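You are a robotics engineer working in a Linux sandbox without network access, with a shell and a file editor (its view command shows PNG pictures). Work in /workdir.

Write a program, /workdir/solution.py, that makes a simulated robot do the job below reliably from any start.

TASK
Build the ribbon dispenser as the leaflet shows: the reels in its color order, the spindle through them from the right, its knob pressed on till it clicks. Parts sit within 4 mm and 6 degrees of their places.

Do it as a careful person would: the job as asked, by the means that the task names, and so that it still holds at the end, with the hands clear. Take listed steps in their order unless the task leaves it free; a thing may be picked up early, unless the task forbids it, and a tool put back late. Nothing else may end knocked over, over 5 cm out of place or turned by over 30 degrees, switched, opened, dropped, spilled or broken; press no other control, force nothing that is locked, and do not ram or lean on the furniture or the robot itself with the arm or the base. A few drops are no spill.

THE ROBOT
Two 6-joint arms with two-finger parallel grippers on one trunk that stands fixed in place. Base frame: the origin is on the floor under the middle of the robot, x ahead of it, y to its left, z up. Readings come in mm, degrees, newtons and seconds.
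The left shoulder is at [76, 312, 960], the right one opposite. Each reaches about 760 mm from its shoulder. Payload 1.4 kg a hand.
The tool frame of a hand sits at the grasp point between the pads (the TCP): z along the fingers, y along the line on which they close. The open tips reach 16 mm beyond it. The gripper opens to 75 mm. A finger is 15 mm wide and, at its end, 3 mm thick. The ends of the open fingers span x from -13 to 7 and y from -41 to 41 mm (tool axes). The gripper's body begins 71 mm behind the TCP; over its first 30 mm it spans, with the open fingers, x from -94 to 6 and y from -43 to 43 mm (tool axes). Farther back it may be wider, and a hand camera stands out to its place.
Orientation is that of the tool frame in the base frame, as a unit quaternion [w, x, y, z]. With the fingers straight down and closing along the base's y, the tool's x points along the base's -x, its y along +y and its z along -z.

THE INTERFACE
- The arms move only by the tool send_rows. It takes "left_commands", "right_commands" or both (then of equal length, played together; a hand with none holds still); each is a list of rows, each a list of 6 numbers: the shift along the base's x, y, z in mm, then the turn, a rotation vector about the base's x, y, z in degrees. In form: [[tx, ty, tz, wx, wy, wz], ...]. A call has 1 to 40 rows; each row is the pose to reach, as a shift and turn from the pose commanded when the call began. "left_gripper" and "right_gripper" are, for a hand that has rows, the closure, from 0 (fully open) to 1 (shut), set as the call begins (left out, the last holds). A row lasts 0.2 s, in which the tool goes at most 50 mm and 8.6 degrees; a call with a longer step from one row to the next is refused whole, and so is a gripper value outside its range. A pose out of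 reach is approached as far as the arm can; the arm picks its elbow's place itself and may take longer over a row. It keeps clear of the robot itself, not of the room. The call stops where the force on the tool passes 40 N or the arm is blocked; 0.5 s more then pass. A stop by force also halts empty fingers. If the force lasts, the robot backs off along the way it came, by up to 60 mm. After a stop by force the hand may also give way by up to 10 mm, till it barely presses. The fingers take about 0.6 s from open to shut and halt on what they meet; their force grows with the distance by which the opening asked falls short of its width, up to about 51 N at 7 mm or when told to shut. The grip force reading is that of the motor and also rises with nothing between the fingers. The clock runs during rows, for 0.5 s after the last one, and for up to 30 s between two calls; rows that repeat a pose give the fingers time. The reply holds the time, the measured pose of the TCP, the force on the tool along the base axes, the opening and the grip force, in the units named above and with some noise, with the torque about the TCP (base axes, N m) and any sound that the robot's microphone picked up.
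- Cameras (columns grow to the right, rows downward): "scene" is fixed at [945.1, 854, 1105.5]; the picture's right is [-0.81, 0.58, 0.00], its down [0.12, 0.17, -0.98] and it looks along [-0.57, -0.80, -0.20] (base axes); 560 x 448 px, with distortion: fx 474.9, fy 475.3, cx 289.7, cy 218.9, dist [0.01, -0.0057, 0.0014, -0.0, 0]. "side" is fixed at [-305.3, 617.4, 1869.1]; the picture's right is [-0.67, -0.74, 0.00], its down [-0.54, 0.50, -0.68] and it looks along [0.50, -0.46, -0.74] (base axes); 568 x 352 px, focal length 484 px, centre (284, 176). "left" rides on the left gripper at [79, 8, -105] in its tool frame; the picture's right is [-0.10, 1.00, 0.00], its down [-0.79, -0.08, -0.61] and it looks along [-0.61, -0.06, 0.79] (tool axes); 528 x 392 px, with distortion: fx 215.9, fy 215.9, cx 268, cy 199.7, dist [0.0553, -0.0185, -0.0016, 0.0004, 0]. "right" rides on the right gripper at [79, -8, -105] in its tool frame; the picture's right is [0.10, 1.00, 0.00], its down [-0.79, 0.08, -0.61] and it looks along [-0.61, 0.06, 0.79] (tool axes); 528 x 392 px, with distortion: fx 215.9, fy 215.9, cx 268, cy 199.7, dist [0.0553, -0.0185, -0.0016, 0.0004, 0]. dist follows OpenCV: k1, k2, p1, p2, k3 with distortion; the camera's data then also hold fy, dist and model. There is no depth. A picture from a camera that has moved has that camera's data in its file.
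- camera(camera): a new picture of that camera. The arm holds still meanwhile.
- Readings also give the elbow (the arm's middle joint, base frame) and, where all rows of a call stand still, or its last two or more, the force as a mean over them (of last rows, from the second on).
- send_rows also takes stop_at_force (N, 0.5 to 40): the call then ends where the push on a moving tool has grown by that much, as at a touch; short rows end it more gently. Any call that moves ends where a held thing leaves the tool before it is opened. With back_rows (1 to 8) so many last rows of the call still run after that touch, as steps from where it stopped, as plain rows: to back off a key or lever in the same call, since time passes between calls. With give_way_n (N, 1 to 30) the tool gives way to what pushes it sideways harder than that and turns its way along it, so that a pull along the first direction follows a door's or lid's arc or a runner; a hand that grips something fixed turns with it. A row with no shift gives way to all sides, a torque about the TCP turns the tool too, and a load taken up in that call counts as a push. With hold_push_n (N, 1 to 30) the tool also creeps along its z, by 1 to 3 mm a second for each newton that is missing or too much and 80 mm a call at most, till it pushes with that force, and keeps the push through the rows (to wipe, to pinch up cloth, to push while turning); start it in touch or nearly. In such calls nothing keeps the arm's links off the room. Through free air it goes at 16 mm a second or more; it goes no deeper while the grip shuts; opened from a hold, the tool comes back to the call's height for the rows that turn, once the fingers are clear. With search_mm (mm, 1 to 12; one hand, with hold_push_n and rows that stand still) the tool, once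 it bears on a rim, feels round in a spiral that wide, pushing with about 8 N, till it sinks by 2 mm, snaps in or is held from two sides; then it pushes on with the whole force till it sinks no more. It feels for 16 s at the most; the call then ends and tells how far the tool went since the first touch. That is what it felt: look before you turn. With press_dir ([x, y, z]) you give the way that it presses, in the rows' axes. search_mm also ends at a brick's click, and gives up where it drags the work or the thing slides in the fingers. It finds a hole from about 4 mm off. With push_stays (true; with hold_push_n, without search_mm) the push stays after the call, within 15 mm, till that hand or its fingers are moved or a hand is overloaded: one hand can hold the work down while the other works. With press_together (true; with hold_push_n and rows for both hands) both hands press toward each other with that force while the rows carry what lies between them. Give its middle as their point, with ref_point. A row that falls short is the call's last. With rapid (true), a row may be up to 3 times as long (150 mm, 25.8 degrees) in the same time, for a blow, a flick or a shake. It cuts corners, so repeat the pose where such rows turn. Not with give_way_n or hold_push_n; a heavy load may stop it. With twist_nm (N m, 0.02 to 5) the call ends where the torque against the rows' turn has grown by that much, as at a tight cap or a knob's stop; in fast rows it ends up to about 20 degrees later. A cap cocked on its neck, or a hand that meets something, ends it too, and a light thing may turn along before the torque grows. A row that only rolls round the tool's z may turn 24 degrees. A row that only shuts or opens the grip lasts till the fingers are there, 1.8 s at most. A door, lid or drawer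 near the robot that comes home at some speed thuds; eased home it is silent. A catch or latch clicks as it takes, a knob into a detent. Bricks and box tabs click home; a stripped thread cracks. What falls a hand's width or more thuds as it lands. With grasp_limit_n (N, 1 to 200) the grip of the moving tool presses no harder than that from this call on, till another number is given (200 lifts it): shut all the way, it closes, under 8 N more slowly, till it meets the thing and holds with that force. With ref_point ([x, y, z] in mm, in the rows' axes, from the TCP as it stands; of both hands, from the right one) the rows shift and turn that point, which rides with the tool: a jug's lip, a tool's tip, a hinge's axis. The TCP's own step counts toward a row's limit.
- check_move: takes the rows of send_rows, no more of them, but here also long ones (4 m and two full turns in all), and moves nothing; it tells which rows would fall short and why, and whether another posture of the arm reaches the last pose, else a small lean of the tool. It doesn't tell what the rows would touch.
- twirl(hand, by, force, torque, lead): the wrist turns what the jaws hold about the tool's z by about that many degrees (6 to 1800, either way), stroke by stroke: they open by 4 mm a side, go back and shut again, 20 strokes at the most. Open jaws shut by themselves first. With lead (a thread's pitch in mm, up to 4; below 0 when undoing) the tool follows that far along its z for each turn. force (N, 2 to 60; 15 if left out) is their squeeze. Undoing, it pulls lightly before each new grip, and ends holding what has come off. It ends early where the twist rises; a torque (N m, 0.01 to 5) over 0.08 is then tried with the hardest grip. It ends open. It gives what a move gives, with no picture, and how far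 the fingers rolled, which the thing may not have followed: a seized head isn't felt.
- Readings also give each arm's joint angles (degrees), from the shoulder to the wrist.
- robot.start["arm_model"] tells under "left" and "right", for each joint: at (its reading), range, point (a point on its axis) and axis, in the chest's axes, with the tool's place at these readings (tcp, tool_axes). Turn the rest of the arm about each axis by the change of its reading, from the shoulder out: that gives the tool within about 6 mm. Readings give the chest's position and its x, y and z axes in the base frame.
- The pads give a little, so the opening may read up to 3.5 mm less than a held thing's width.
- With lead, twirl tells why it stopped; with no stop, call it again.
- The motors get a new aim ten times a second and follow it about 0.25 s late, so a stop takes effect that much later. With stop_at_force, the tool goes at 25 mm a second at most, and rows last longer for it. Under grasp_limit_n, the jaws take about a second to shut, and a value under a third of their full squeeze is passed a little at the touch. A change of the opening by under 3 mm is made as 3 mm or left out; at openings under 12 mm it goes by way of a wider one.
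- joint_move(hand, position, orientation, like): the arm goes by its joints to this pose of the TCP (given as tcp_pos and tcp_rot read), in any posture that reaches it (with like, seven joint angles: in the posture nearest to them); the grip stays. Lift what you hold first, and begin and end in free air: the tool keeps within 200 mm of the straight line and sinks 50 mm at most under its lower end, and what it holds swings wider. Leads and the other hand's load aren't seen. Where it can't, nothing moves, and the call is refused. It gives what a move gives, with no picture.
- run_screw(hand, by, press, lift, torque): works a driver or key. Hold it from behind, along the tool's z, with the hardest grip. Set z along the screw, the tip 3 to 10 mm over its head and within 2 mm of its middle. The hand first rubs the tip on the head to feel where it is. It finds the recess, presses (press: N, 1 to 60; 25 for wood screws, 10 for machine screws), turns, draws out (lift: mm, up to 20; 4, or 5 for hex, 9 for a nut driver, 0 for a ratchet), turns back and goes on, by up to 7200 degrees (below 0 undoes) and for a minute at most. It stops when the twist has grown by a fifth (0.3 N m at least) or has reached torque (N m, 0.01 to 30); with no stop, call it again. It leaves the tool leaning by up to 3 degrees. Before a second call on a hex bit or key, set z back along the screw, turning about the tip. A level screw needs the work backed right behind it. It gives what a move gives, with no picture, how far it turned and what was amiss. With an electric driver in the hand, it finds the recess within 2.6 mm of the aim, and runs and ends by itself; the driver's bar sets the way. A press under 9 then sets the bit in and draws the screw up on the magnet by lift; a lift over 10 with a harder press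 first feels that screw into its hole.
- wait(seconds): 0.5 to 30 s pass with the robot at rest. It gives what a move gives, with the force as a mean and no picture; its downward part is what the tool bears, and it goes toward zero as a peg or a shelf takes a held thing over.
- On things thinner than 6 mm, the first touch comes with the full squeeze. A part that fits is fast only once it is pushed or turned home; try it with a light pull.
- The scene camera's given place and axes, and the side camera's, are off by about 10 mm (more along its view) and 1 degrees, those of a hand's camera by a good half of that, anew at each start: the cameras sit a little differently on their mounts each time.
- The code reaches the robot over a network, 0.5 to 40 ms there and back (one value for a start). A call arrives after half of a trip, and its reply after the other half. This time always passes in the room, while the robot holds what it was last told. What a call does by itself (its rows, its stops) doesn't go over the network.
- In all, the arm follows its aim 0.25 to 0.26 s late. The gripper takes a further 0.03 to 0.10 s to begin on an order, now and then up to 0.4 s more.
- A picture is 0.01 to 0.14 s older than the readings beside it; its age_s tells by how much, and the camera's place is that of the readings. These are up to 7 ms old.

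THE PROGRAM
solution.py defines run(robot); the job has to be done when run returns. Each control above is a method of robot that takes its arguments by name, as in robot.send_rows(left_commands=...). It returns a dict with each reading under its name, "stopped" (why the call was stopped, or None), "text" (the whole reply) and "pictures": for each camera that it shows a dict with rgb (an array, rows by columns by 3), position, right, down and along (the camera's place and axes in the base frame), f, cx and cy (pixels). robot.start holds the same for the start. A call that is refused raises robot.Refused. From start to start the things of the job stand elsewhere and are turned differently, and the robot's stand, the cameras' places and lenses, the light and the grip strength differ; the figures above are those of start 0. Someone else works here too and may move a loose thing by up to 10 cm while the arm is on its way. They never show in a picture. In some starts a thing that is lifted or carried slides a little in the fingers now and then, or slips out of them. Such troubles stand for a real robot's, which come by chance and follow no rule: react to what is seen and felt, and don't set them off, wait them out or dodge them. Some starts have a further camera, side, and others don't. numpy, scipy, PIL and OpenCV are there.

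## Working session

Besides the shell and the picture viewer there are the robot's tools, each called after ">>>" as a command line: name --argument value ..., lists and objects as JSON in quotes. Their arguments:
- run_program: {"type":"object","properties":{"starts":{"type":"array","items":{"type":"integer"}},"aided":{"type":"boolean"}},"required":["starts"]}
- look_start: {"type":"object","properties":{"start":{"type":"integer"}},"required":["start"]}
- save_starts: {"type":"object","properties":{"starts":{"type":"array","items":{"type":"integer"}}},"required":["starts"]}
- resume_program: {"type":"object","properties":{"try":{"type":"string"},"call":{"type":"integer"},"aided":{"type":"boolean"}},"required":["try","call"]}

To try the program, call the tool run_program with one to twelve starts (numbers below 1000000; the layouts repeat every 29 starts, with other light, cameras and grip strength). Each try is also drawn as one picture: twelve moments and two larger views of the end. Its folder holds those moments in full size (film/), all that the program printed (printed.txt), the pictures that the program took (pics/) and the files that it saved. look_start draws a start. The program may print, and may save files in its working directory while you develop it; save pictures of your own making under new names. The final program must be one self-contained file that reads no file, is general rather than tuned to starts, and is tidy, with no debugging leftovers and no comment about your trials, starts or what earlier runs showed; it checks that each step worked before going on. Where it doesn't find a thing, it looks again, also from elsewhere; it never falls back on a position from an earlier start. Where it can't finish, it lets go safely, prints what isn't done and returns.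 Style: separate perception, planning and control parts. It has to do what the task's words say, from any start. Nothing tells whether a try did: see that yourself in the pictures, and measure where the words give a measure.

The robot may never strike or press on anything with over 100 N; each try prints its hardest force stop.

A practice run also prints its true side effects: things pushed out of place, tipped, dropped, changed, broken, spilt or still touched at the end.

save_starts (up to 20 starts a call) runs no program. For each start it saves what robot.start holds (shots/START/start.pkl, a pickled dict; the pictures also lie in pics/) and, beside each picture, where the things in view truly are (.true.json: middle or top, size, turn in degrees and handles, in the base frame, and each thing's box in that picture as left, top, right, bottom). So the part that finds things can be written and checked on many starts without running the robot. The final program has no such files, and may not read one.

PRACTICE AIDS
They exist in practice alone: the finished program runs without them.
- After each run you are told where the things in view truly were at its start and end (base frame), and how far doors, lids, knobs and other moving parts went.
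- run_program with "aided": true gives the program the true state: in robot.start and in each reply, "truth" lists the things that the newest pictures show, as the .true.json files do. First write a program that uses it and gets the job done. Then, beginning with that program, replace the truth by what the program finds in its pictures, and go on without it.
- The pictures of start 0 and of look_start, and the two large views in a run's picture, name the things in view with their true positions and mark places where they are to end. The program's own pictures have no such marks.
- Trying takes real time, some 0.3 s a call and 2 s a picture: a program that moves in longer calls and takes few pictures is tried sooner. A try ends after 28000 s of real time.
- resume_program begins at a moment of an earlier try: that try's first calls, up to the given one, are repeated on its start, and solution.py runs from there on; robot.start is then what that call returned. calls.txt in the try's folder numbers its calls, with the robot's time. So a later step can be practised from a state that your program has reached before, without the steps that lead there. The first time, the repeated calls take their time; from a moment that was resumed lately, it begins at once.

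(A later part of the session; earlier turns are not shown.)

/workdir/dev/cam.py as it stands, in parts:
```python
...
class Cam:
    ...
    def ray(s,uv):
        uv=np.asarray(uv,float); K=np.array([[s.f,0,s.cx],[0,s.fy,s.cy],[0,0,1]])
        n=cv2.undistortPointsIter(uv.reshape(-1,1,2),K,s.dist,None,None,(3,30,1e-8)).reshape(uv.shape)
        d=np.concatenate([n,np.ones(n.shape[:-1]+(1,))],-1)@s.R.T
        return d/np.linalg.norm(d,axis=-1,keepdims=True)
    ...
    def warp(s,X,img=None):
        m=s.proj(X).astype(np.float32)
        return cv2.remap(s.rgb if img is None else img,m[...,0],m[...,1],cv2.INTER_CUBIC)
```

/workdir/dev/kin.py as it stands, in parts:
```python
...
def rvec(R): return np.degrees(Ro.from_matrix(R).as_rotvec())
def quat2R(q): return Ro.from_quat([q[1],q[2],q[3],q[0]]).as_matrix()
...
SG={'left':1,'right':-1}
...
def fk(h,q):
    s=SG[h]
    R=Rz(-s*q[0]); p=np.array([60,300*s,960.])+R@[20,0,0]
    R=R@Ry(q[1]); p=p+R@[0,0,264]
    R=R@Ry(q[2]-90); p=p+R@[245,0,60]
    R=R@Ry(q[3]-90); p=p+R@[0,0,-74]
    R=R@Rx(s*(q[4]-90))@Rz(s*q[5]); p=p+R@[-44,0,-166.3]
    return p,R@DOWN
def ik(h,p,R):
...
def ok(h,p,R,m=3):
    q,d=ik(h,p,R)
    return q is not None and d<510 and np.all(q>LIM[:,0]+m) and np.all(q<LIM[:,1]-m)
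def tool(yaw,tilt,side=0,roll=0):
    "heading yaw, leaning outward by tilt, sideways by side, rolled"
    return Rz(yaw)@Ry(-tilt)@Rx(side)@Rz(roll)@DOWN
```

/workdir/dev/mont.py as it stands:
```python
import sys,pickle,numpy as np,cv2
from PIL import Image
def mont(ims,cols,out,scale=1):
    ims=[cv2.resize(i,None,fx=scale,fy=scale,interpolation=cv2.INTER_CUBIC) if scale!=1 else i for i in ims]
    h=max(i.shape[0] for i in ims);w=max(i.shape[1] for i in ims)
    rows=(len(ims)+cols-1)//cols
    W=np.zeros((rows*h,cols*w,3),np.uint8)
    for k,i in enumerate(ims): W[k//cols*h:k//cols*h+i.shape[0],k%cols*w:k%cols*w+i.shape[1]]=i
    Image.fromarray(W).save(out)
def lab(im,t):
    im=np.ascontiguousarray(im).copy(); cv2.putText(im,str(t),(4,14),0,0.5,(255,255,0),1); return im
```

View /workdir/view/a.png

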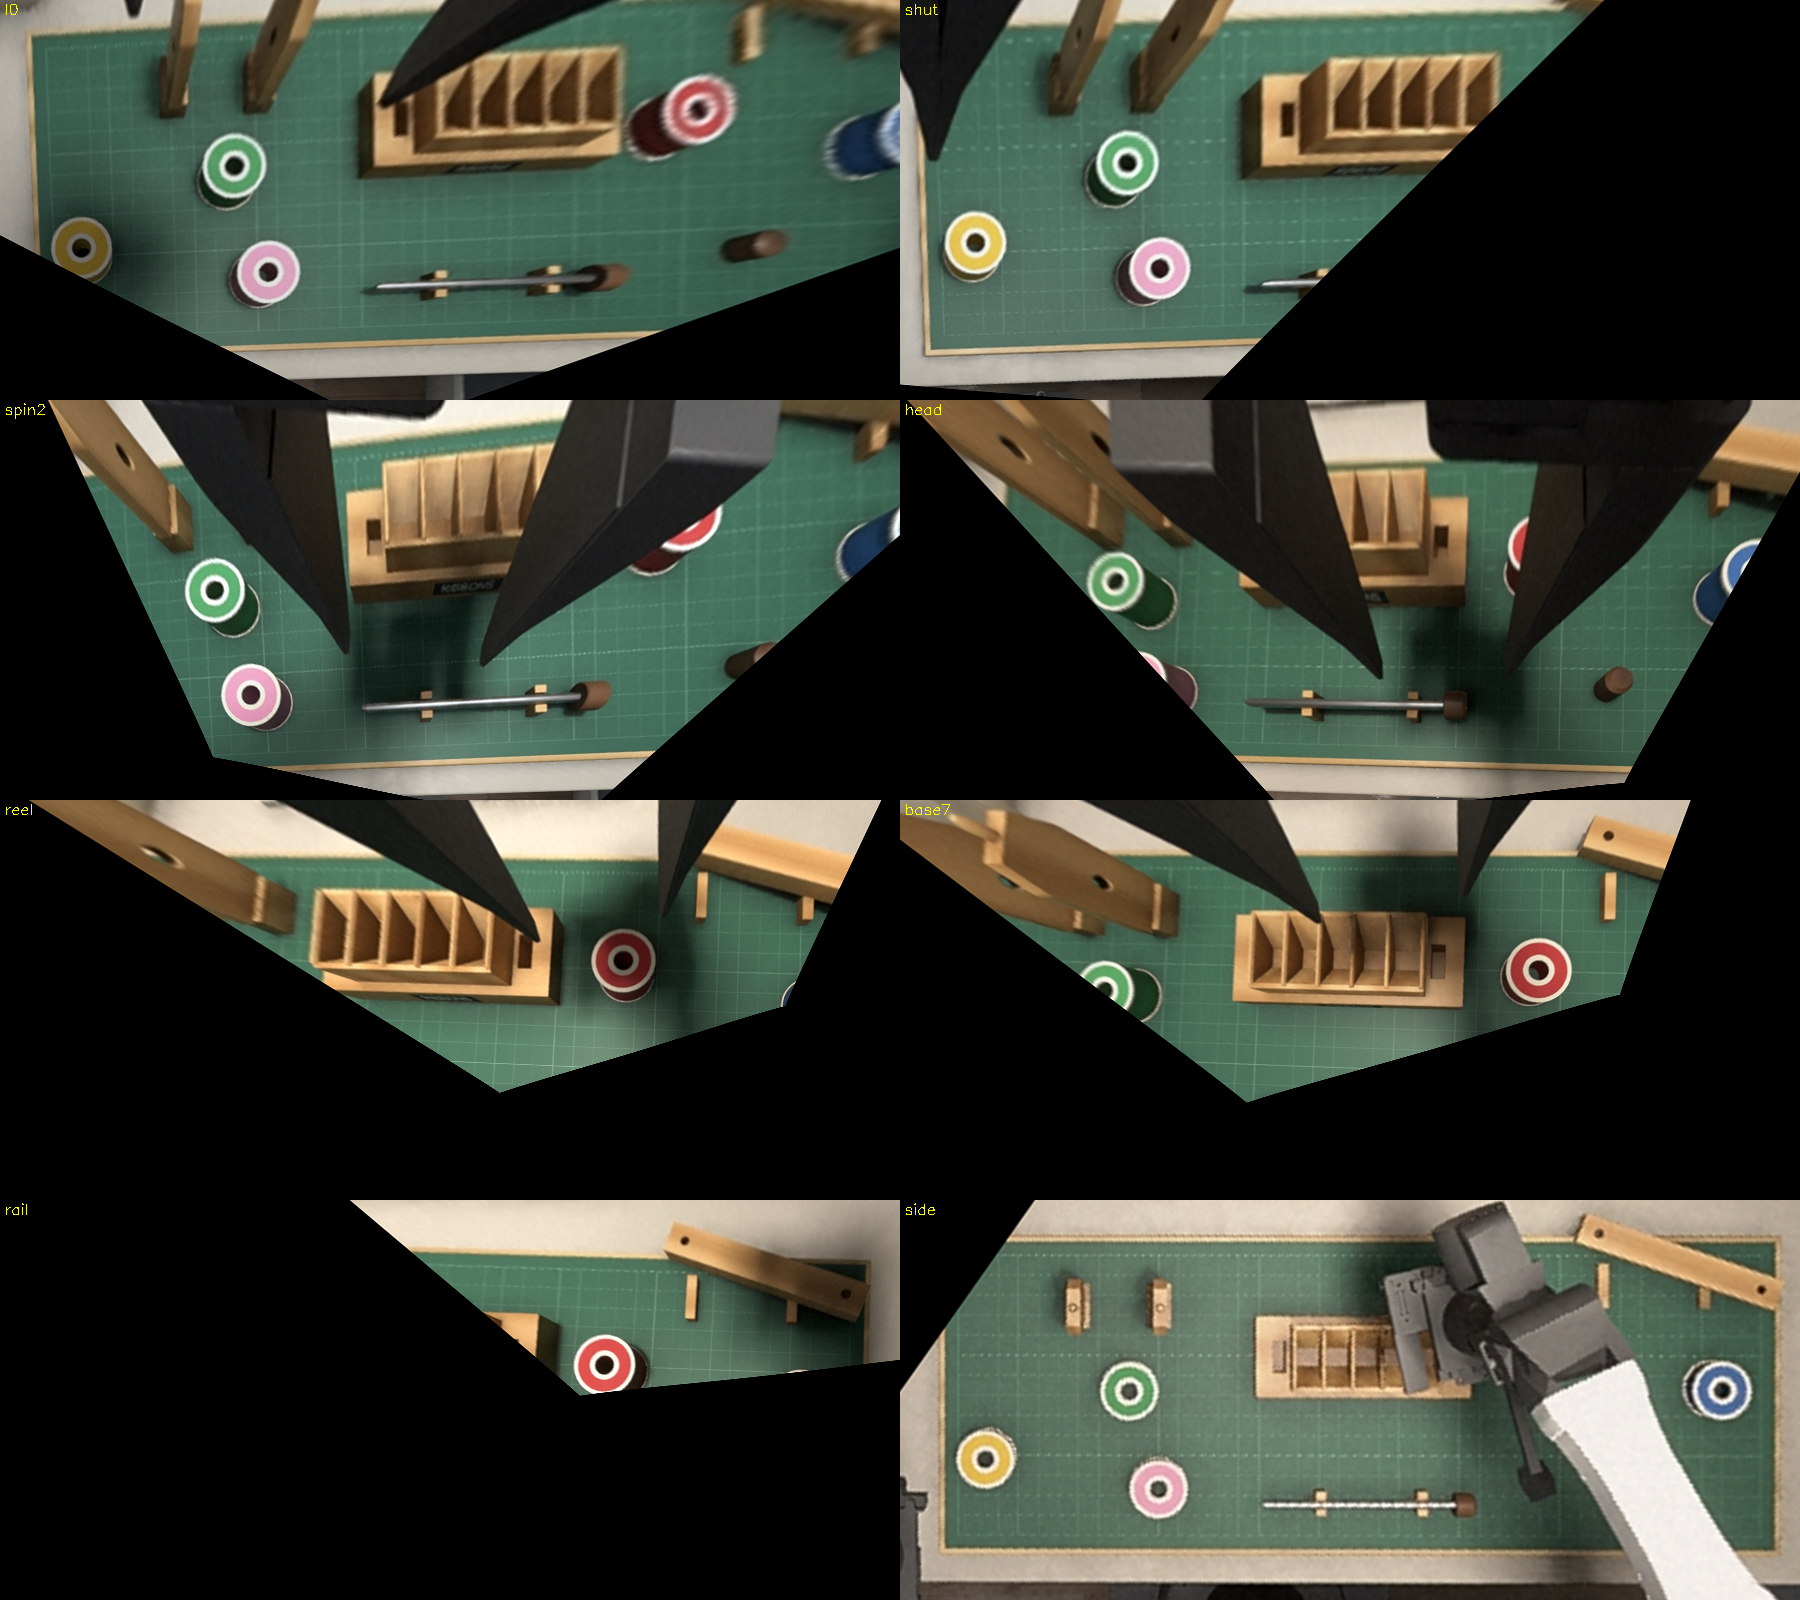

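View /workdir/view/b.png

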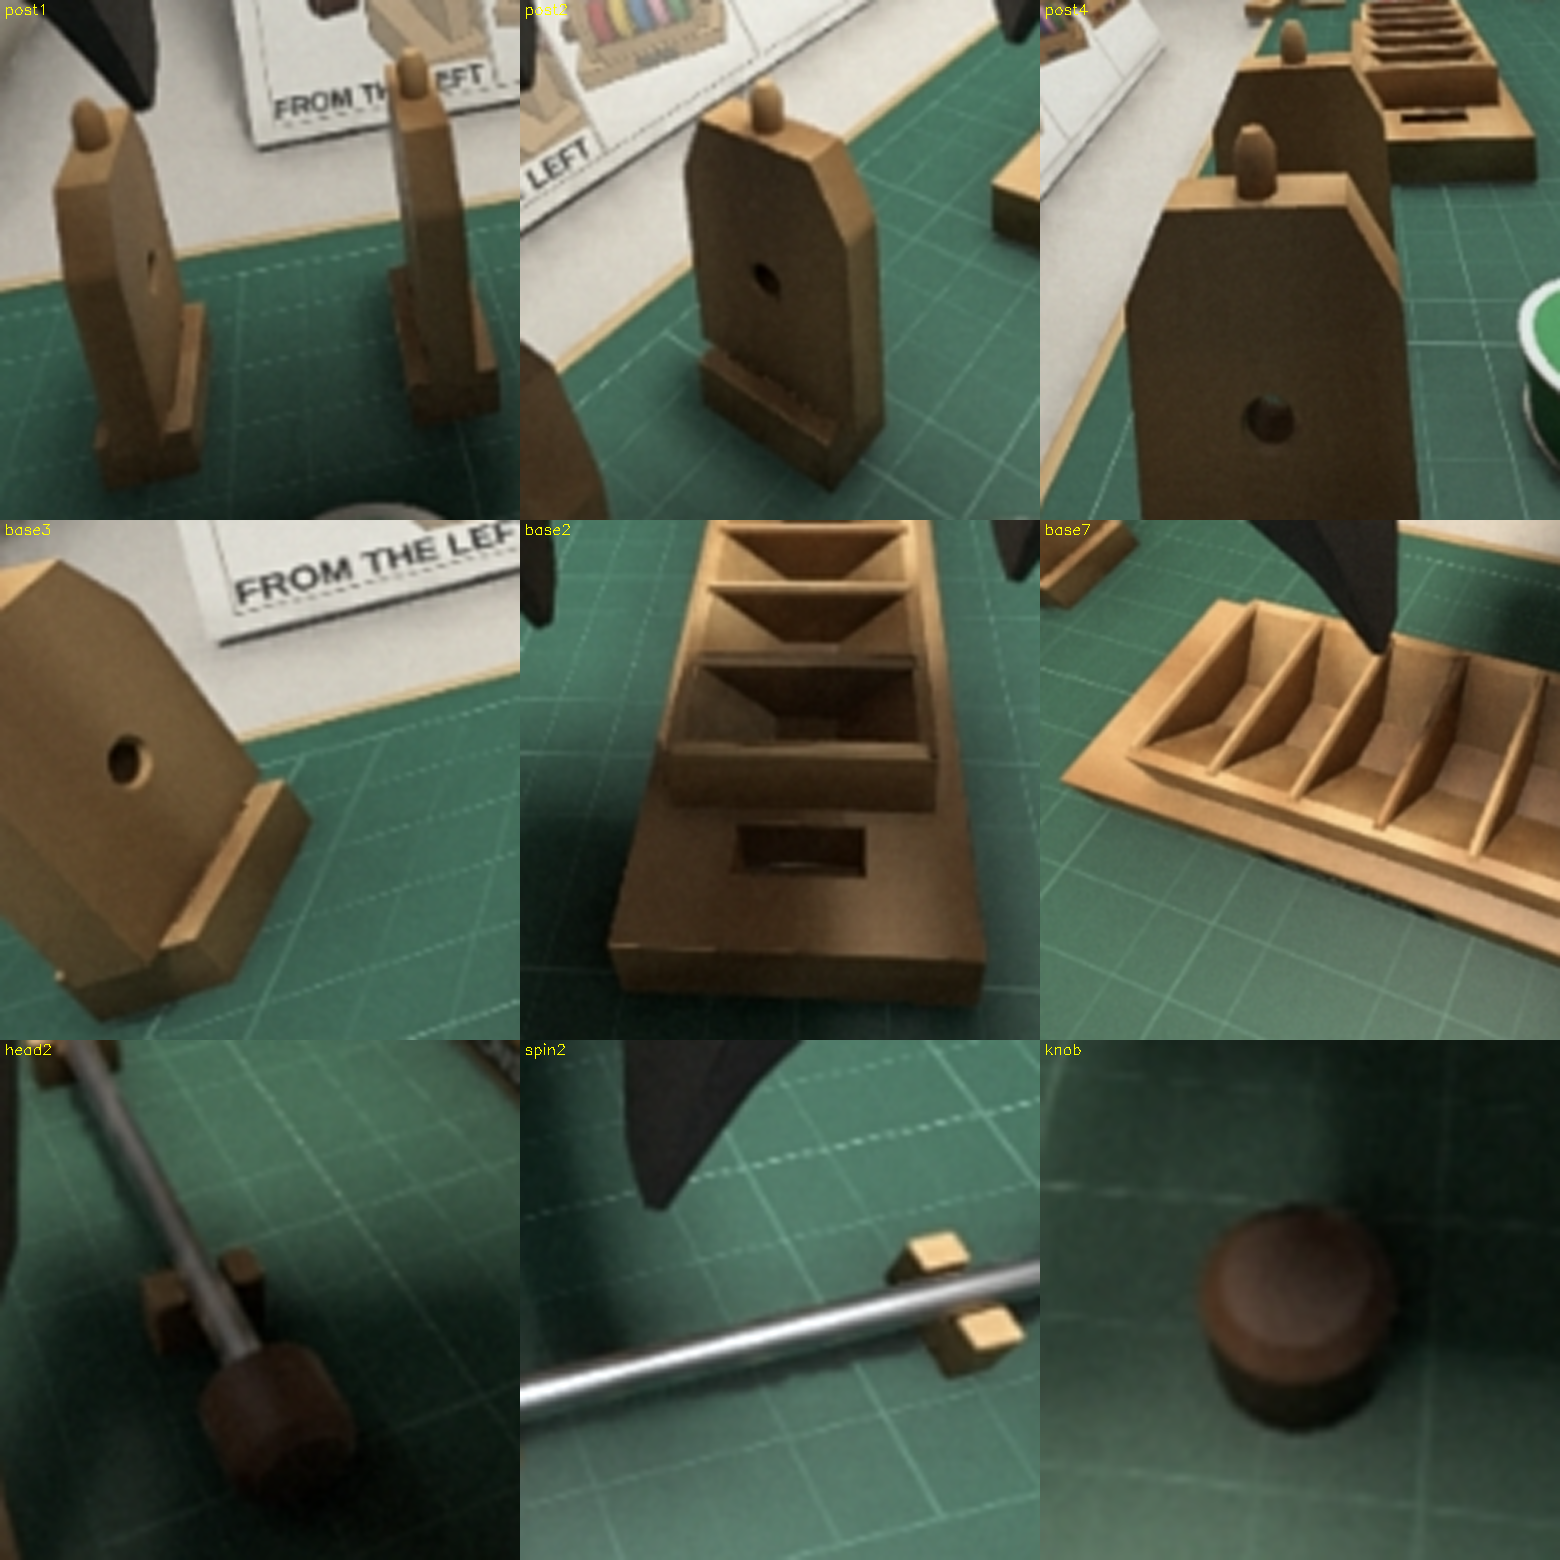

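```bash
cd /workdir; cat > dev/grid.py <<'E'
import numpy as np,cv2
from cam import *
from scipy.ndimage import gaussian_filter as gf
def chroma(rgb,s=1.0):
    f=cv2.GaussianBlur(rgb.astype(np.float32),(0,0),s)+4
    return np.log(f[...,1]/f[...,0]),np.log(f[...,1]/f[...,2])
def matmask(rgb):
    a,b=chroma(rgb,1.2)
    return (a>0.17)&(b>-0.1)&(b<0.2+0.3*a)
def ridges(rgb,s=1.0):
    m=cv2.erode(matmask(rgb).astype(np.uint8),np.ones((5,5),np.uint8))>0
    L=np.log(rgb.astype(np.float32).mean(2)+12)
    gx,gy=gf(L,s,order=(0,1)),gf(L,s,order=(1,0))
    xx,yy,xy=gf(L,s,order=(0,2)),gf(L,s,order=(2,0)),gf(L,s,order=(1,1))
    lam=(xx+yy)/2-np.hypot((xx-yy)/2,xy)
    th=0.5*np.arctan2(-2*gf(xy,1.2),-gf(xx-yy,1.2)); nx,ny=np.cos(th),np.sin(th)
    t=-(gx*nx+gy*ny)/np.minimum(lam,-1e-6)
    m[:3]=m[-3:]=False;m[:,:3]=m[:,-3:]=False
    noise=1.48*np.median(np.abs(xy[m]))
    k=m&(lam<-3.0*noise)&(abs(t*nx)<=.55)&(abs(t*ny)<=.55)
    n,lb,st,_=cv2.connectedComponentsWithStats(k.astype(np.uint8))
    k&=st[lb,4]>=4
    v,u=np.nonzero(k)
    return np.c_[u+(t*nx)[k],v+(t*ny)[k]],np.c_[nx[k],ny[k]],-lam[k]
def fitgrid(c,uv,n,w,z0=749,org=(0,0),verbose=False):
    R0=c.R
    r=c.ray(uv)@R0; r2=c.ray(uv+np.c_[-n[:,1],n[:,0]])@R0; rn=c.ray(uv+n)@R0
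    m=np.cross(r,r2); m/=np.linalg.norm(m,axis=1)[:,None]
    R=R0.copy()
    ok_=(r@R.T)[:,2]<-0.35
    r,r2,rn,m,w,uv=r[ok_],r2[ok_],rn[ok_],m[ok_],w[ok_],uv[ok_]
    for sc in(.15,.12,.1,.08,.06,.06,.05):
        M=m@R.T; ax=np.argmin(abs(M[:,:2]),1); e=M[np.arange(len(M)),ax]
        J=np.cross(M,np.eye(3)[ax]); W=1/(1+(e/sc)**2)**2
        R=Ro.from_rotvec(-np.linalg.solve(J.T@(J*W[:,None])+np.eye(3),J.T@(W*e))).as_matrix()@R
    good=abs(e)<.2; r,rn,w,uv,ax=r[good],rn[good],w[good],uv[good],1-ax[good]
    i=np.arange(len(r)); d=r@R.T; U=(d[:,:2]/-d[:,2:])[i,ax]
    dn=rn@R.T; sc=abs((dn[:,:2]/-dn[:,2:])[i,ax]-U)
    h0=c.t[2]-z0; hs=h0+np.arange(-30,30,.5); ww=1/(1+(sc*h0/1.3)**4)
    Z=[np.exp(2j*np.pi*hs[:,None]*U[ax==a]/20)@ww[ax==a] for a in(0,1)]
    k=np.argmax(abs(Z[0])+abs(Z[1])); h=hs[k]
    t=np.array([0,0,h])
    for a in(0,1):
        ph=-np.angle(Z[a][k])*20/2/np.pi; p=c.t[a]-org[a]; t[a]=ph+20*np.round((p-ph)/20)
    for tol in(3,2,1.5,1,.8,.6,.6,.5,.5):
        d=r@R.T; s=t[2]/-d[:,2]; P=d*s[:,None]; X=(t+P)[i,ax]; e=X-20*np.round(X/20)
        g=np.eye(3)[ax]; g[:,2]=-d[i,ax]/d[:,2]
        px=sc*t[2]; J=np.c_[g,np.cross(P,g)]/px[:,None]; e=e/px
        W=1/(1+(e/tol)**2)**2*(px<3.5)
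        H=J.T@(J*W[:,None]); x=-np.linalg.solve(H,J.T@(W*e)); t=t+x[:3]; R=Ro.from_rotvec(x[3:]).as_matrix()@R
    inl=(abs(e)<.8)&(px<3.5)
    sd=np.sqrt(np.diag(np.linalg.inv(H)))*.35
    return t+[org[0],org[1],z0],R,inl.sum(),(px<3.5).sum(),np.sqrt(np.mean(e[inl]**2)),sd,(X,ax,w,inl)
E
cat > dev/g1.py <<'E'
import sys;sys.path.insert(0,'dev')
from mont import *
from grid import *
np.set_printoptions(precision=2,suppress=True,linewidth=160)
L=pickle.load(open('runs/004_start4/log.pkl','rb'))
C={n:Cam(r['pictures'][c]) for n,c,r in L}
v,u=np.mgrid[0:400,0:900]
X=np.stack([415+200-v,-40+450-u,749+0*u],-1)
for n,c in C.items():
    if n=='scene': continue
    t,R,a,b,rms,sd,_=fitgrid(c,*ridges(c.rgb),org=(405,-40))
    print(n,t-c.t,rvec(R@c.R.T),a,b,round(rms,2),sd[:3],np.degrees(sd[3:]))
    c.t,c.R=t,R
ims=[]
for n in ['l0','shut','spin2','head','reel','base7','rail','side']:
    im=C[n].warp(X).copy()
    cv2.rectangle(im,(30,40),(870,360),(255,0,255),1)
    ims.append(lab(im,n))
mont(ims,2,'view/a.png')
E
python3 dev/g1.py
```

```text
l0 [ 10.18 -16.54  15.21] [-2.2   8.23 -3.16] 1582 3418 0.37 [0.34 0.22 0.23] [0.04 0.06 0.01]
post1 [-4.79  5.29  1.19] [ 2.68  2.53 -1.74] 2661 2770 0.24 [0.05 0.07 0.05] [0.01 0.02 0.01]
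post2 [-5.84 -1.66  1.34] [ 1.61  1.42 -1.56] 2618 2803 0.24 [0.07 0.05 0.06] [0.01 0.02 0.01]
post3 [16.67 -1.21  1.42] [ 1.05  1.74 -1.73] 2969 3213 0.26 [0.08 0.06 0.06] [0.01 0.02 0.01]
post4 [10.78 -3.99  0.79] [-0.31  0.4  -0.71] 1082 1161 0.24 [0.14 0.12 0.1 ] [0.03 0.02 0.03]
base0 [ -2.51 -18.07   0.6 ] [ 2.96  1.15 -2.19] 3337 3523 0.25 [0.1  0.07 0.06] [0.01 0.02 0.  ]
base2 [14.65 -1.01  0.9 ] [ 2.09  1.03 -1.9 ] 3123 3585 0.27 [0.06 0.05 0.04] [0.01 0.01 0.01]
base3 [ -0.79 -12.07  -0.86] [ 3.65  1.66 -1.87] 3650 3826 0.23 [0.03 0.03 0.03] [0.01 0.01 0.  ]
spin [ 1.36  2.06 -0.24] [ 2.74  1.14 -1.79] 3700 4255 0.26 [0.04 0.05 0.04] [0.01 0.01 0.01]
spin2 [ 1.55 -7.87  5.9 ] [ 1.15  1.59 -2.46] 1888 5397 0.4 [0.08 0.06 0.05] [0.01 0.02 0.01]
open [ 2.74 -9.75 -8.11] [-6.19  5.92 -3.57] 1125 2338 0.42 [0.3  0.19 0.38] [0.04 0.06 0.02]
half [  3.27 -12.44  -1.32] [-5.31  6.16 -3.55] 1115 2367 0.42 [0.29 0.24 0.41] [0.05 0.05 0.02]
shut [-14.51  -4.87 -14.62] [-7.27  6.1  -3.93] 1016 2337 0.44 [0.31 0.19 0.41] [0.05 0.06 0.02]
rail [-6.14 -6.52 -0.15] [ 0.7  -1.9   2.29] 2125 2232 0.25 [0.14 0.08 0.09] [0.02 0.04 0.01]
rail2 [-6.07 12.7  -2.49] [ 1.03 -2.01  2.1 ] 2330 2425 0.25 [0.11 0.06 0.05] [0.02 0.04 0.01]
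knob [-6.17 15.42 -4.37] [ 1.95 -1.71  1.72] 4708 5346 0.26 [0.03 0.03 0.02] [0.01 0.01 0.  ]
head [-7.43 11.35  1.33] [ 3.82 -1.3   2.26] 2152 4815 0.38 [0.06 0.07 0.06] [0.01 0.02 0.01]
head2 [-5.79  3.8  -3.57] [ 1.47 -1.16  1.88] 3270 3603 0.25 [0.03 0.04 0.04] [0.01 0.01 0.01]
reel [-4.86 -2.43 -2.26] [ 1.51 -1.46  2.47] 4248 4650 0.26 [0.03 0.03 0.02] [0.01 0.01 0.  ]
base5 [-4.03  1.09 -5.86] [ 1.88 -0.98  1.71] 4694 4866 0.24 [0.05 0.03 0.02] [0.01 0.01 0.  ]
base6 [13.81  7.05 -2.4 ] [ 1.4  -1.77  2.13] 2877 3203 0.27 [0.05 0.04 0.03] [0.01 0.01 0.01]
base7 [-3.8  -3.79 -4.63] [ 2.06 -1.04  1.85] 4223 4393 0.25 [0.05 0.03 0.02] [0.01 0.01 0.  ]
side [ 11.43 -44.32  -4.78] [-5.33  0.35  0.38] 984 1425 0.36 [3.08 0.88 0.66] [0.04 0.15 0.01]
```

```bash
cd /workdir; cat > dev/g1.py <<'E'
import sys;sys.path.insert(0,'dev')
from mont import *
from grid import *
np.set_printoptions(precision=2,suppress=True,linewidth=160)
L=pickle.load(open('runs/004_start4/log.pkl','rb'))
C={n:Cam(r['pictures'][c]) for n,c,r in L}
S=2
v,u=np.mgrid[0:360*S,0:880*S]
X=np.stack([415+180-v/S,-40+440-u/S,749+0*u],-1)
ims=[]
for n,org in [('post1',(0,0)),('knob',(0,-20)),('rail2',(0,-20))]:
    c=C[n]
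    t,R,a,b,rms,sd,_=fitgrid(c,*ridges(c.rgb),org=(405,-40))
    c.t,c.R=t+[org[0],org[1],0],R
    im=np.clip(c.warp(X)*1.6,0,255).astype(np.uint8)
    cv2.rectangle(im,(20*S,20*S),(860*S,340*S),(255,0,255),1)
    for y in range(-400,401,100): cv2.line(im,((440+y)*S,0),((440+y)*S,10*S),(255,0,0),1)
    for x in range(-100,101,100): cv2.line(im,(0,(180+x)*S),(10*S,(180+x)*S),(255,0,0),1)
    ims.append(lab(im,n))
mont(ims,1,'view/a.png')
E
python3 dev/g1.py
```

```text
(no output)
```

View /workdir/view/a.png

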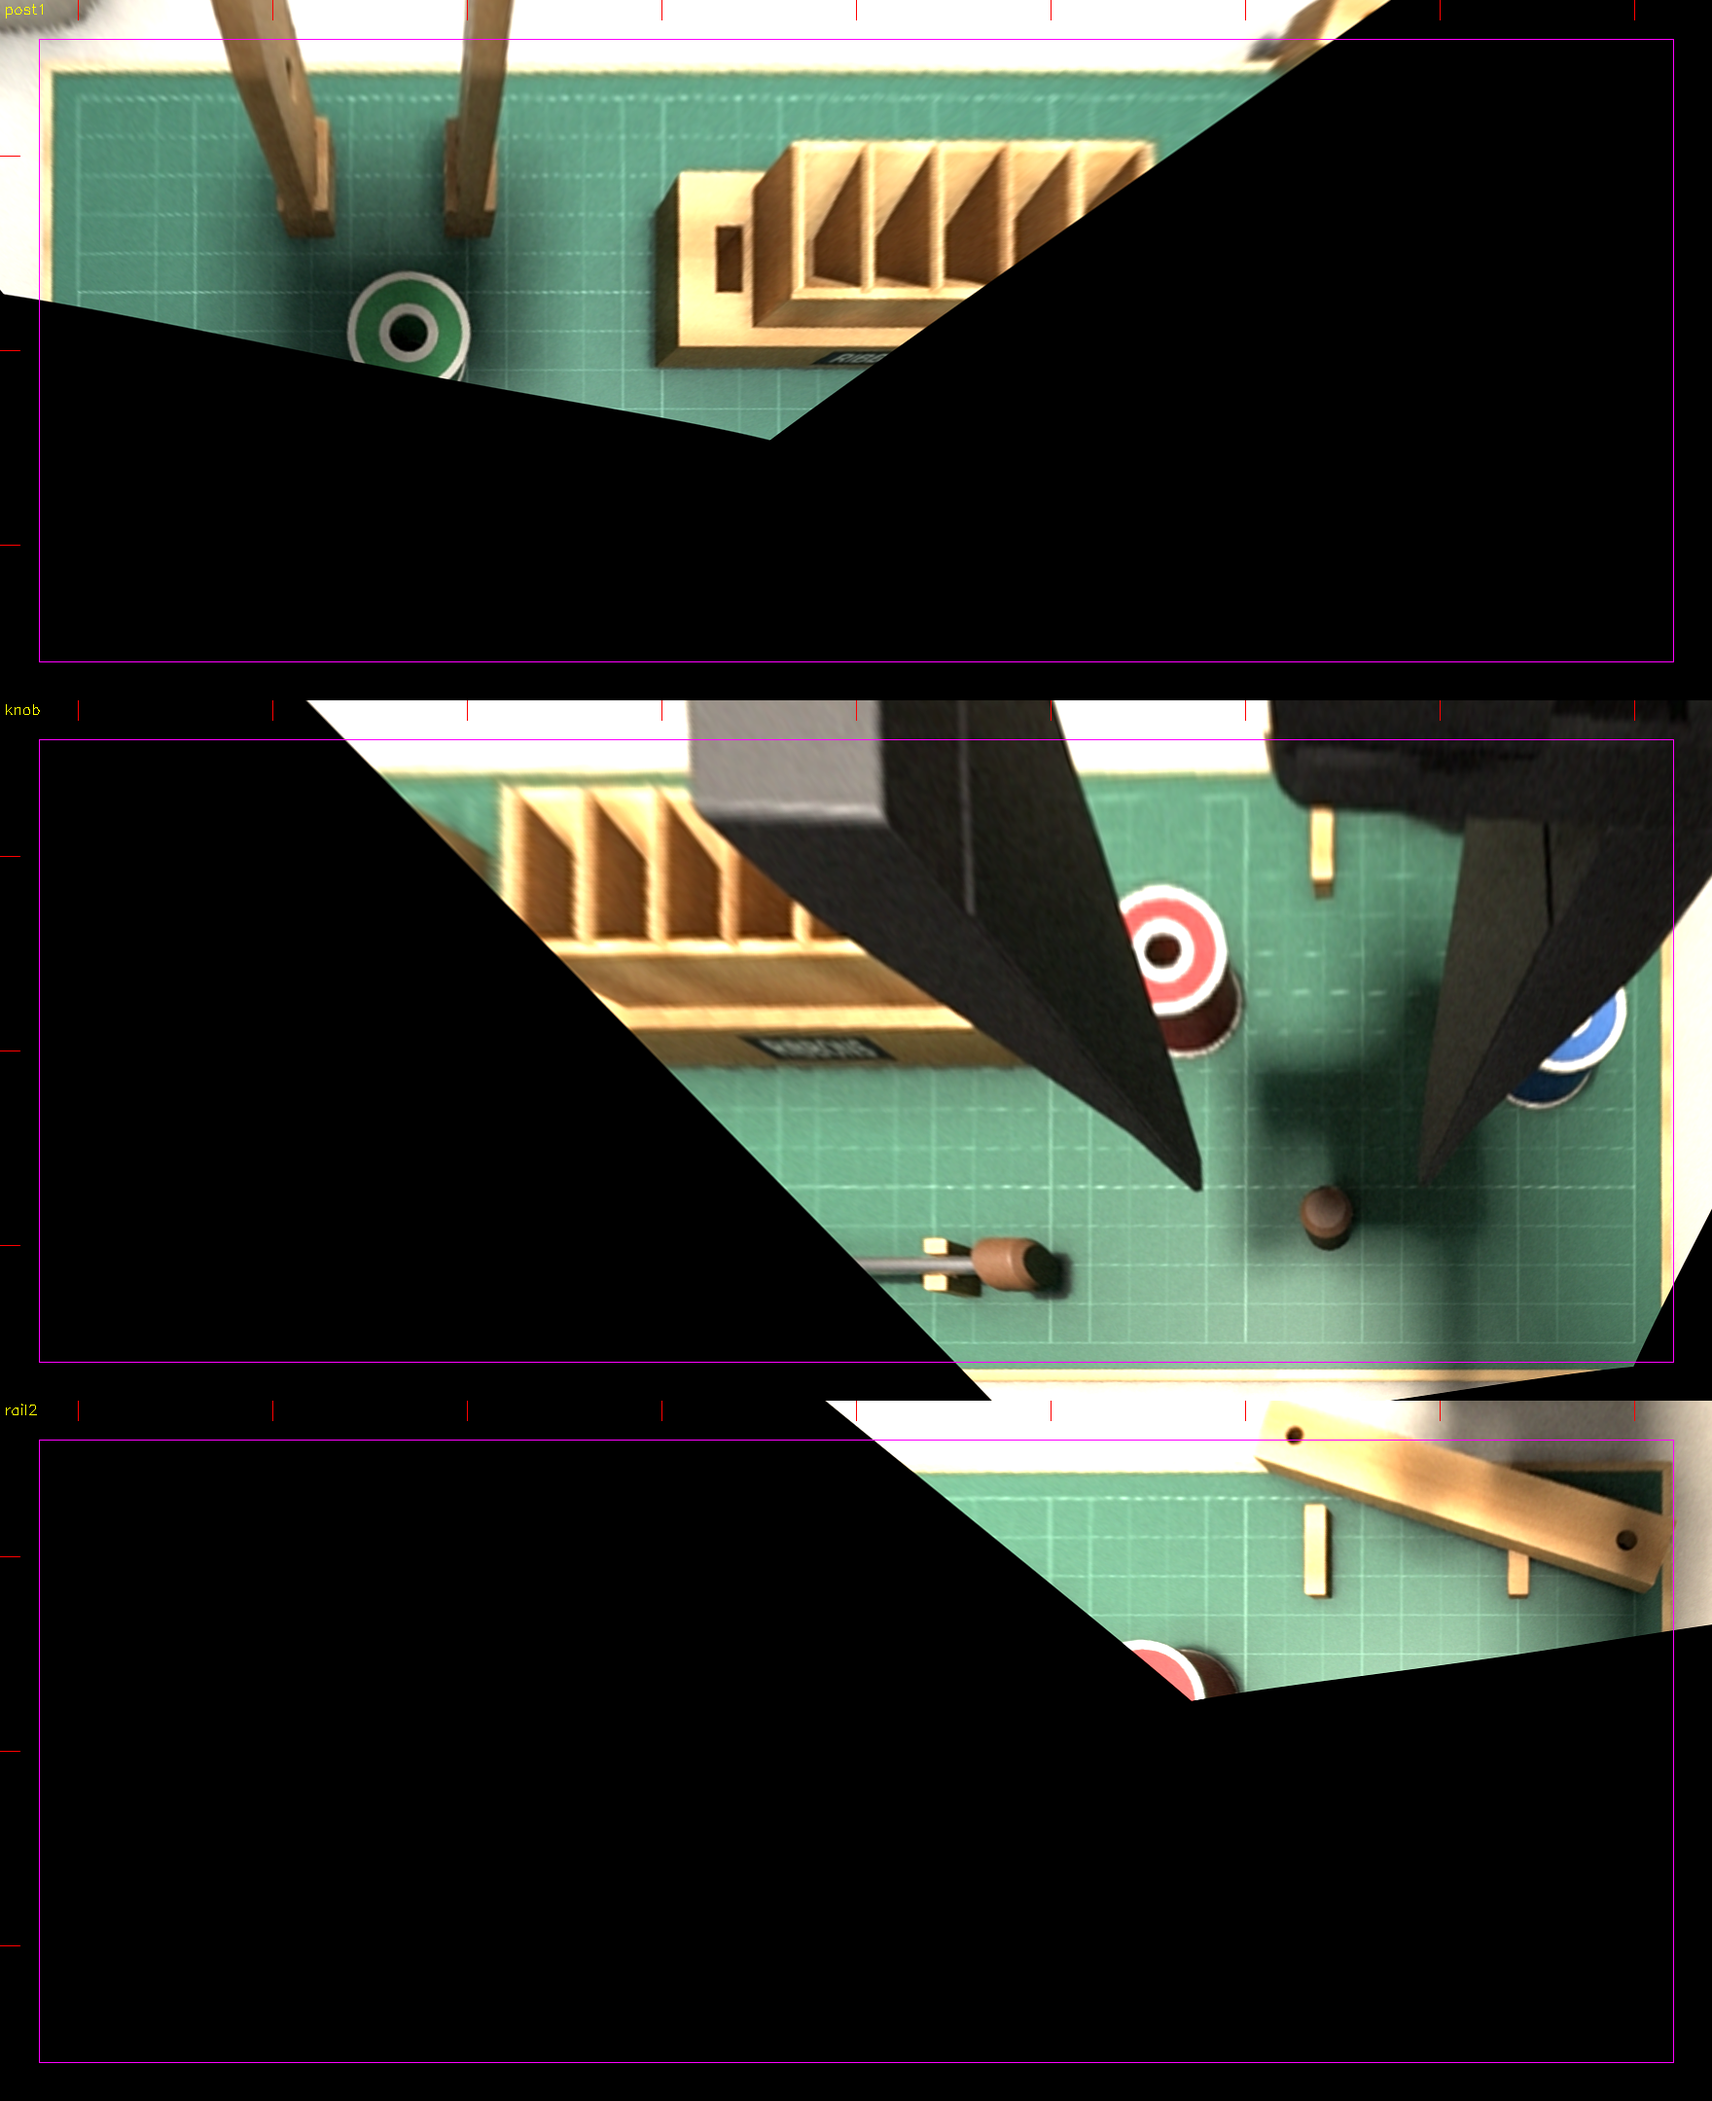

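```bash
cd /workdir; cat >> dev/kin.py <<'E'
def jac(h,q):
    p,R=fk(h,q); J=np.zeros((6,6))
    for i in range(6):
        d=np.zeros(6); d[i]=1e-3; p2,R2=fk(h,q+d); J[:3,i]=(p2-p)/1e-3; J[3:,i]=rvec(R2@R.T)/1e-3
    return J
def qmeas(h,r):
    q=np.delete(np.array(r[h+'_joint angles'],float),2); p,R=fk(h,q); J=jac(h,q)
    e=np.r_[(np.array(r[h+'_tcp_pos'])-p)/.1,rvec(quat2R(r[h+'_tcp_rot'])@R.T)/.05,np.zeros(6)]
    A=np.vstack([J[:3]/.1,J[3:]/.05,np.eye(6)/.04])
    return q+np.linalg.lstsq(A,e,rcond=None)[0]
E
cat > solution.py <<'E'
import sys,os,pickle,time
import numpy as np
sys.path.insert(0,'/workdir/dev')
from kin import *
np.set_printoptions(precision=2,suppress=True,linewidth=160)
def run(robot):
    st=robot.start
    qc={h:qmeas(h,st) for h in SG}
    log=[];pics=[]
    def play(h,Q,tag='',**kw):
        p0,R0=fk(h,qc[h]); rows=[]
        for q in Q:
            p,R=fk(h,q); rows.append([float(x) for x in np.r_[p-p0,rvec(R@R0.T)]])
        r=robot.send_rows(**{h+'_commands':rows},**kw); qc[h]=np.array(Q[-1])
        if r['stopped']: print(r['text'])
        r.pop('truth',None); log.append((tag,h,qc[h].copy(),r)); return r
    def goq(h,q,tag='',hold=1):
        n=1
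        while True:
            Q=[qc[h]+(q-qc[h])*i/n for i in range(n+1)]; F=[fk(h,x) for x in Q]
            if all(np.linalg.norm(a[0]-b[0])<35 and np.linalg.norm(rvec(a[1]@b[1].T))<7 for a,b in zip(F,F[1:])): break
            n+=1
        return play(h,Q[1:]+[q]*hold,tag)
    board=[t for t in st['truth'] if t['name']=='dispenser base'][0]
    b=np.array(board['centre'])-[40,0,22]
    goq('right',ik('right',np.array([300,-420,980]),tool(0,10))[0])
    goq('left',ik('left',np.array([300,420,980]),tool(0,10))[0])
    rng=np.random.default_rng(int(b[0]))
    for h in SG:
        s=SG[h]
        for P,T in (([400,150*s,900],tool(-10*s,20)),([520,50*s,900],tool(-20*s,40))):
            if P[0]>b[0]+60 : continue
            q0=ik(h,np.array(P),T)[0]; goq(h,q0,'pre')
            sg=np.array([1,1,-1,1,1,1])
            for a in list(np.arange(0,4.01,.4))+list(np.arange(3.6,-3.01,-.4))+list(np.arange(-2.6,1,.4)):
                play(h,[q0+sg*a],'stair%d'%P[0])
            log.append(('wait',h,qc[h].copy(),robot.wait(seconds=3)))
        n=0
        while n<30:
            p=np.array([b[0]+rng.uniform(-120,70),b[1]+s*rng.uniform(-60,330),rng.uniform(880,930)])
            yaw=np.degrees(np.arctan2(p[1]-300*s,p[0]-60))
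            R=tool(yaw,rng.uniform(-5,45),rng.uniform(-35,35),rng.uniform(-80,80))
            cam=p+R@[79,0,-105]; al=R@[-.61,0,.79]
            if not ok(h,p,R,8) or cam[2]<900 or al[2]>-.3 or cam[0]<260: continue
            if (p+R@[-94,0,-71])[2]<900: continue
            n+=1
            goq(h,ik(h,p,R)[0],'rand',2); r=robot.camera(camera=h); pics.append((h,log[-1][2],log[-1][3],r['pictures'][h]))
        goq(h,ik(h,np.array([300,420*s,980]),tool(0,10))[0])
    pickle.dump((b,log,pics),open('log.pkl','wb'))
E
```

```text
(no output)
```

>>> run_program --starts '[2,7]' --aided true

```text
start 2: the program ran to its end; ended at 334 s after 280 calls; force stops 0; side effects: none; picture: runs/005_start2/film.png
truly, at the start (base frame, mm): dispenser base middle [555.0, 10.0, 771.0], turned -90.0 degrees; end post middle [605.0, 210.0, 799.0], turned -90.0 degrees; end post middle [605.0, 290.0, 799.0], turned -90.0 degrees; ribbon reel middle [499.0, -164.0, 760.0], turned 103.0 degrees; ribbon reel middle [425.0, 310.0, 760.0], turned 127.0 degrees; ribbon reel middle [518.0, -268.0, 760.0], turned -125.0 degrees; ribbon reel middle [468.0, 180.0, 760.0], turned 177.0 degrees; ribbon reel middle [510.0, 260.0, 760.0], turned -122.0 degrees; reel spindle middle [409.0, 5.0, 765.0], turned -180.0 degrees; top rail middle [712.0, -310.0, 753.0], turned -15.0 degrees; spindle knob middle [429.0, -200.0, 759.0], turned 107.0 degrees; ribbon dispenser board middle [515.0, 10.0, 752.0], turned -90.0 degrees
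truly, at the end (base frame, mm): dispenser base middle [555.0, 10.0, 771.0], turned -90.0 degrees; end post middle [605.0, 210.0, 799.0], turned -90.0 degrees; end post middle [605.0, 290.0, 799.0], turned -90.0 degrees; ribbon reel middle [499.0, -164.0, 760.0], turned 103.0 degrees; ribbon reel middle [425.0, 310.0, 760.0], turned 127.0 degrees; ribbon reel middle [518.0, -268.0, 760.0], turned -125.0 degrees; ribbon reel middle [468.0, 180.0, 760.0], turned 177.0 degrees; ribbon reel middle [510.0, 260.0, 760.0], turned -122.0 degrees; reel spindle middle [409.0, 5.0, 765.0], turned -180.0 degrees; top rail middle [712.0, -310.0, 753.0], turned -15.0 degrees; spindle knob middle [429.0, -200.0, 759.0], turned 107.0 degrees

start 7: the program ran to its end; ended at 323 s after 280 calls; force stops 0; side effects: none; picture: runs/005_start7/film.png
truly, at the start (base frame, mm): dispenser base middle [509.0, -48.0, 771.0], turned -91.0 degrees; end post middle [561.0, 152.0, 799.0], turned -91.0 degrees; end post middle [562.0, 232.0, 799.0], turned -91.0 degrees; ribbon reel middle [466.0, -267.0, 760.0], turned 89.0 degrees; ribbon reel middle [410.0, 245.0, 760.0], turned 93.0 degrees; ribbon reel middle [495.0, -438.0, 760.0], turned 150.0 degrees; ribbon reel middle [331.0, 127.0, 760.0], turned -122.0 degrees; ribbon reel middle [466.0, 169.0, 760.0], turned 86.0 degrees; reel spindle middle [363.0, -52.0, 765.0], turned 179.0 degrees; top rail middle [620.0, -325.0, 755.0], turned 8.0 degrees; spindle knob middle [375.0, -377.0, 759.0], turned 124.0 degrees; ribbon dispenser board middle [469.0, -47.0, 752.0], turned -91.0 degrees
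truly, at the end (base frame, mm): dispenser base middle [509.0, -48.0, 771.0], turned -91.0 degrees; end post middle [561.0, 152.0, 799.0], turned -91.0 degrees; end post middle [562.0, 232.0, 799.0], turned -91.0 degrees; ribbon reel middle [466.0, -267.0, 760.0], turned 89.0 degrees; ribbon reel middle [410.0, 245.0, 760.0], turned 93.0 degrees; ribbon reel middle [495.0, -438.0, 760.0], turned 150.0 degrees; ribbon reel middle [331.0, 127.0, 760.0], turned -122.0 degrees; ribbon reel middle [466.0, 169.0, 760.0], turned 86.0 degrees; reel spindle middle [363.0, -52.0, 765.0], turned 179.0 degrees; top rail middle [620.0, -325.0, 755.0], turned 8.0 degrees; spindle knob middle [375.0, -377.0, 759.0], turned 124.0 degrees
```

```bash
cd /workdir; python3 -c "import matplotlib; print(matplotlib.__version__)"; cat > dev/plot.py <<'E'
import numpy as np,cv2
COL=[(200,0,0),(0,140,0),(0,0,220),(200,120,0),(150,0,170),(0,160,170),(90,90,90)]
def plot(series,title='',size=(330,260),dots=True,lines=True):
    w,h=size; im=np.full((h,w,3),255,np.uint8)
    xs=np.concatenate([np.asarray(s[0],float) for s in series]); ys=np.concatenate([np.asarray(s[1],float) for s in series])
    x0,x1,y0,y1=xs.min(),xs.max()+1e-9,ys.min(),ys.max()+1e-9
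    P=lambda x,y:(int(38+(x-x0)/(x1-x0)*(w-46)),int(h-18-(y-y0)/(y1-y0)*(h-38)))
    def ticks(a,b):
        s=10**np.floor(np.log10((b-a)/3)); s*= 5 if (b-a)/s>20 else 2 if (b-a)/s>8 else 1
        return np.arange(np.ceil(a/s),np.floor(b/s)+1)*s
    for t in ticks(x0,x1): cv2.line(im,P(t,y0),P(t,y1),(225,)*3); cv2.putText(im,'%g'%round(t,4),(P(t,y0)[0]-8,h-4),0,.33,(0,0,0))
    for t in ticks(y0,y1): cv2.line(im,P(x0,t),P(x1,t),(225,)*3); cv2.putText(im,'%g'%round(t,4),(0,P(x0,t)[1]+3),0,.33,(0,0,0))
    for k,s in enumerate(series):
        pts=[P(x,y) for x,y in zip(s[0],s[1])]
        if lines: cv2.polylines(im,[np.array(pts)],False,COL[k%7],1,cv2.LINE_AA)
        if dots:
            for p in pts: cv2.circle(im,p,2,COL[k%7],-1)
    cv2.putText(im,title,(40,12),0,.42,(0,0,0)); return im
E
python3 -c "
import sys;sys.path.insert(0,'dev')
from mont import *
from plot import *
from kin import *
np.set_printoptions(precision=2,suppress=True,linewidth=160)
ims=[]
for s in (2,7):
  b,log,pics=pickle.load(open(f'runs/005_start{s}/log.pkl','rb'))
  for h in SG:
    S=[]
    for tag in('stair400','stair520'):
        E=[(qc,qmeas(h,r)) for t,hh,qc,r in log if t==tag and hh==h]
        if E: S.append(np.array(E))
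    for j in range(6): ims.append(plot([(e[:,0,j]-e[0,0,j],e[:,1,j]-e[0,0,j]) for e in S],f'{s} {h} q{j+1}',(280,240)))
    print([qmeas(h,log[i][3])-qmeas(h,log[i-1][3]) for i in range(len(log)) if log[i][0]=='wait' and log[i][1]==h])
    D=np.array([qmeas(h,r)-qc for t,hh,qc,r in log if t=='rand' and hh==h])
    print(s,h,np.percentile(D,10,0),np.percentile(D,90,0))
    # stiffness
    T=[];D=[]
    for t,hh,qc,r in log:
        if hh==h and t!='wait':
            q=qmeas(h,r);J=jac(h,q); tau=(J[:3].T@r[h+'_contact_force']/1000*57.3+J[3:].T@r[h+'_torque']); T.append(tau);D.append(np.radians(q-qc))
    T=np.array(T);D=np.array(D)
    print('  kp',np.array([np.polyfit(D[:,j],T[:,j],1) for j in range(6)]).T.ravel(), np.array([np.corrcoef(D[:,j],T[:,j])[0,1] for j in range(6)]))
mont(ims,6,'view/a.png')
"
```

```text
[array([ 0.08,  0.13, -0.11,  0.16,  0.34,  0.28]), array([ 0.05,  0.04, -0.18,  0.3 ,  0.06,  0.14])]
2 left [-0.38 -1.94 -0.91 -1.57 -1.09 -1.1 ] [0.41 1.85 1.79 1.28 1.02 0.93]
  kp [ 42.15 -18.05 105.81 -49.32  -4.23   7.58   0.06   0.21  -0.21   0.31  -0.02  -0.  ] [ 0.61 -0.64  0.9  -0.64 -0.45  0.65]
[array([ 0.23,  0.03, -0.05, -0.02,  0.21, -0.06]), array([ 0.02,  0.02, -0.11,  0.09,  0.01,  0.11])]
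2 right [-0.46 -1.67 -1.09 -1.2  -1.14 -0.98] [0.3  2.02 1.58 1.3  1.1  0.91]
  kp [ 49.55 -21.79 104.92 -62.19  -2.4    8.31  -0.     0.3   -0.12   0.46   0.01   0.01] [ 0.51 -0.73  0.96 -0.73 -0.19  0.62]
[array([ 0.06,  0.03, -0.12,  0.07,  0.08,  0.02]), array([ 0.02,  0.02, -0.09,  0.02,  0.01,  0.05])]
7 left [-0.36 -1.55 -1.05 -1.38 -1.25 -1.12] [0.26 1.84 1.75 1.33 1.2  1.22]
  kp [ 42.81 -24.1  107.36 -48.52  -2.04   9.12  -0.04   0.38  -0.07   0.4   -0.    -0.01] [ 0.45 -0.75  0.94 -0.6  -0.2   0.78]
[array([ 0.04,  0.01, -0.08, -0.  ,  0.14,  0.07]), array([ 0.11,  0.03, -0.32,  0.11,  0.22,  0.11])]
7 right [-0.41 -1.58 -0.99 -1.11 -1.01 -1.14] [0.22 1.89 1.68 1.41 0.99 1.11]
  kp [ 46.48 -21.49 110.43 -56.16  -3.49   7.11   0.03   0.29  -0.32   0.28   0.     0.01] [ 0.57 -0.72  0.95 -0.62 -0.32  0.65]Traceback (most recent call last):
  File "<string>", line 1, in <module>
    import matplotlib; print(matplotlib.__version__)
    ^^^^^^^^^^^^^^^^^
ModuleNotFoundError: No module named 'matplotlib'
```

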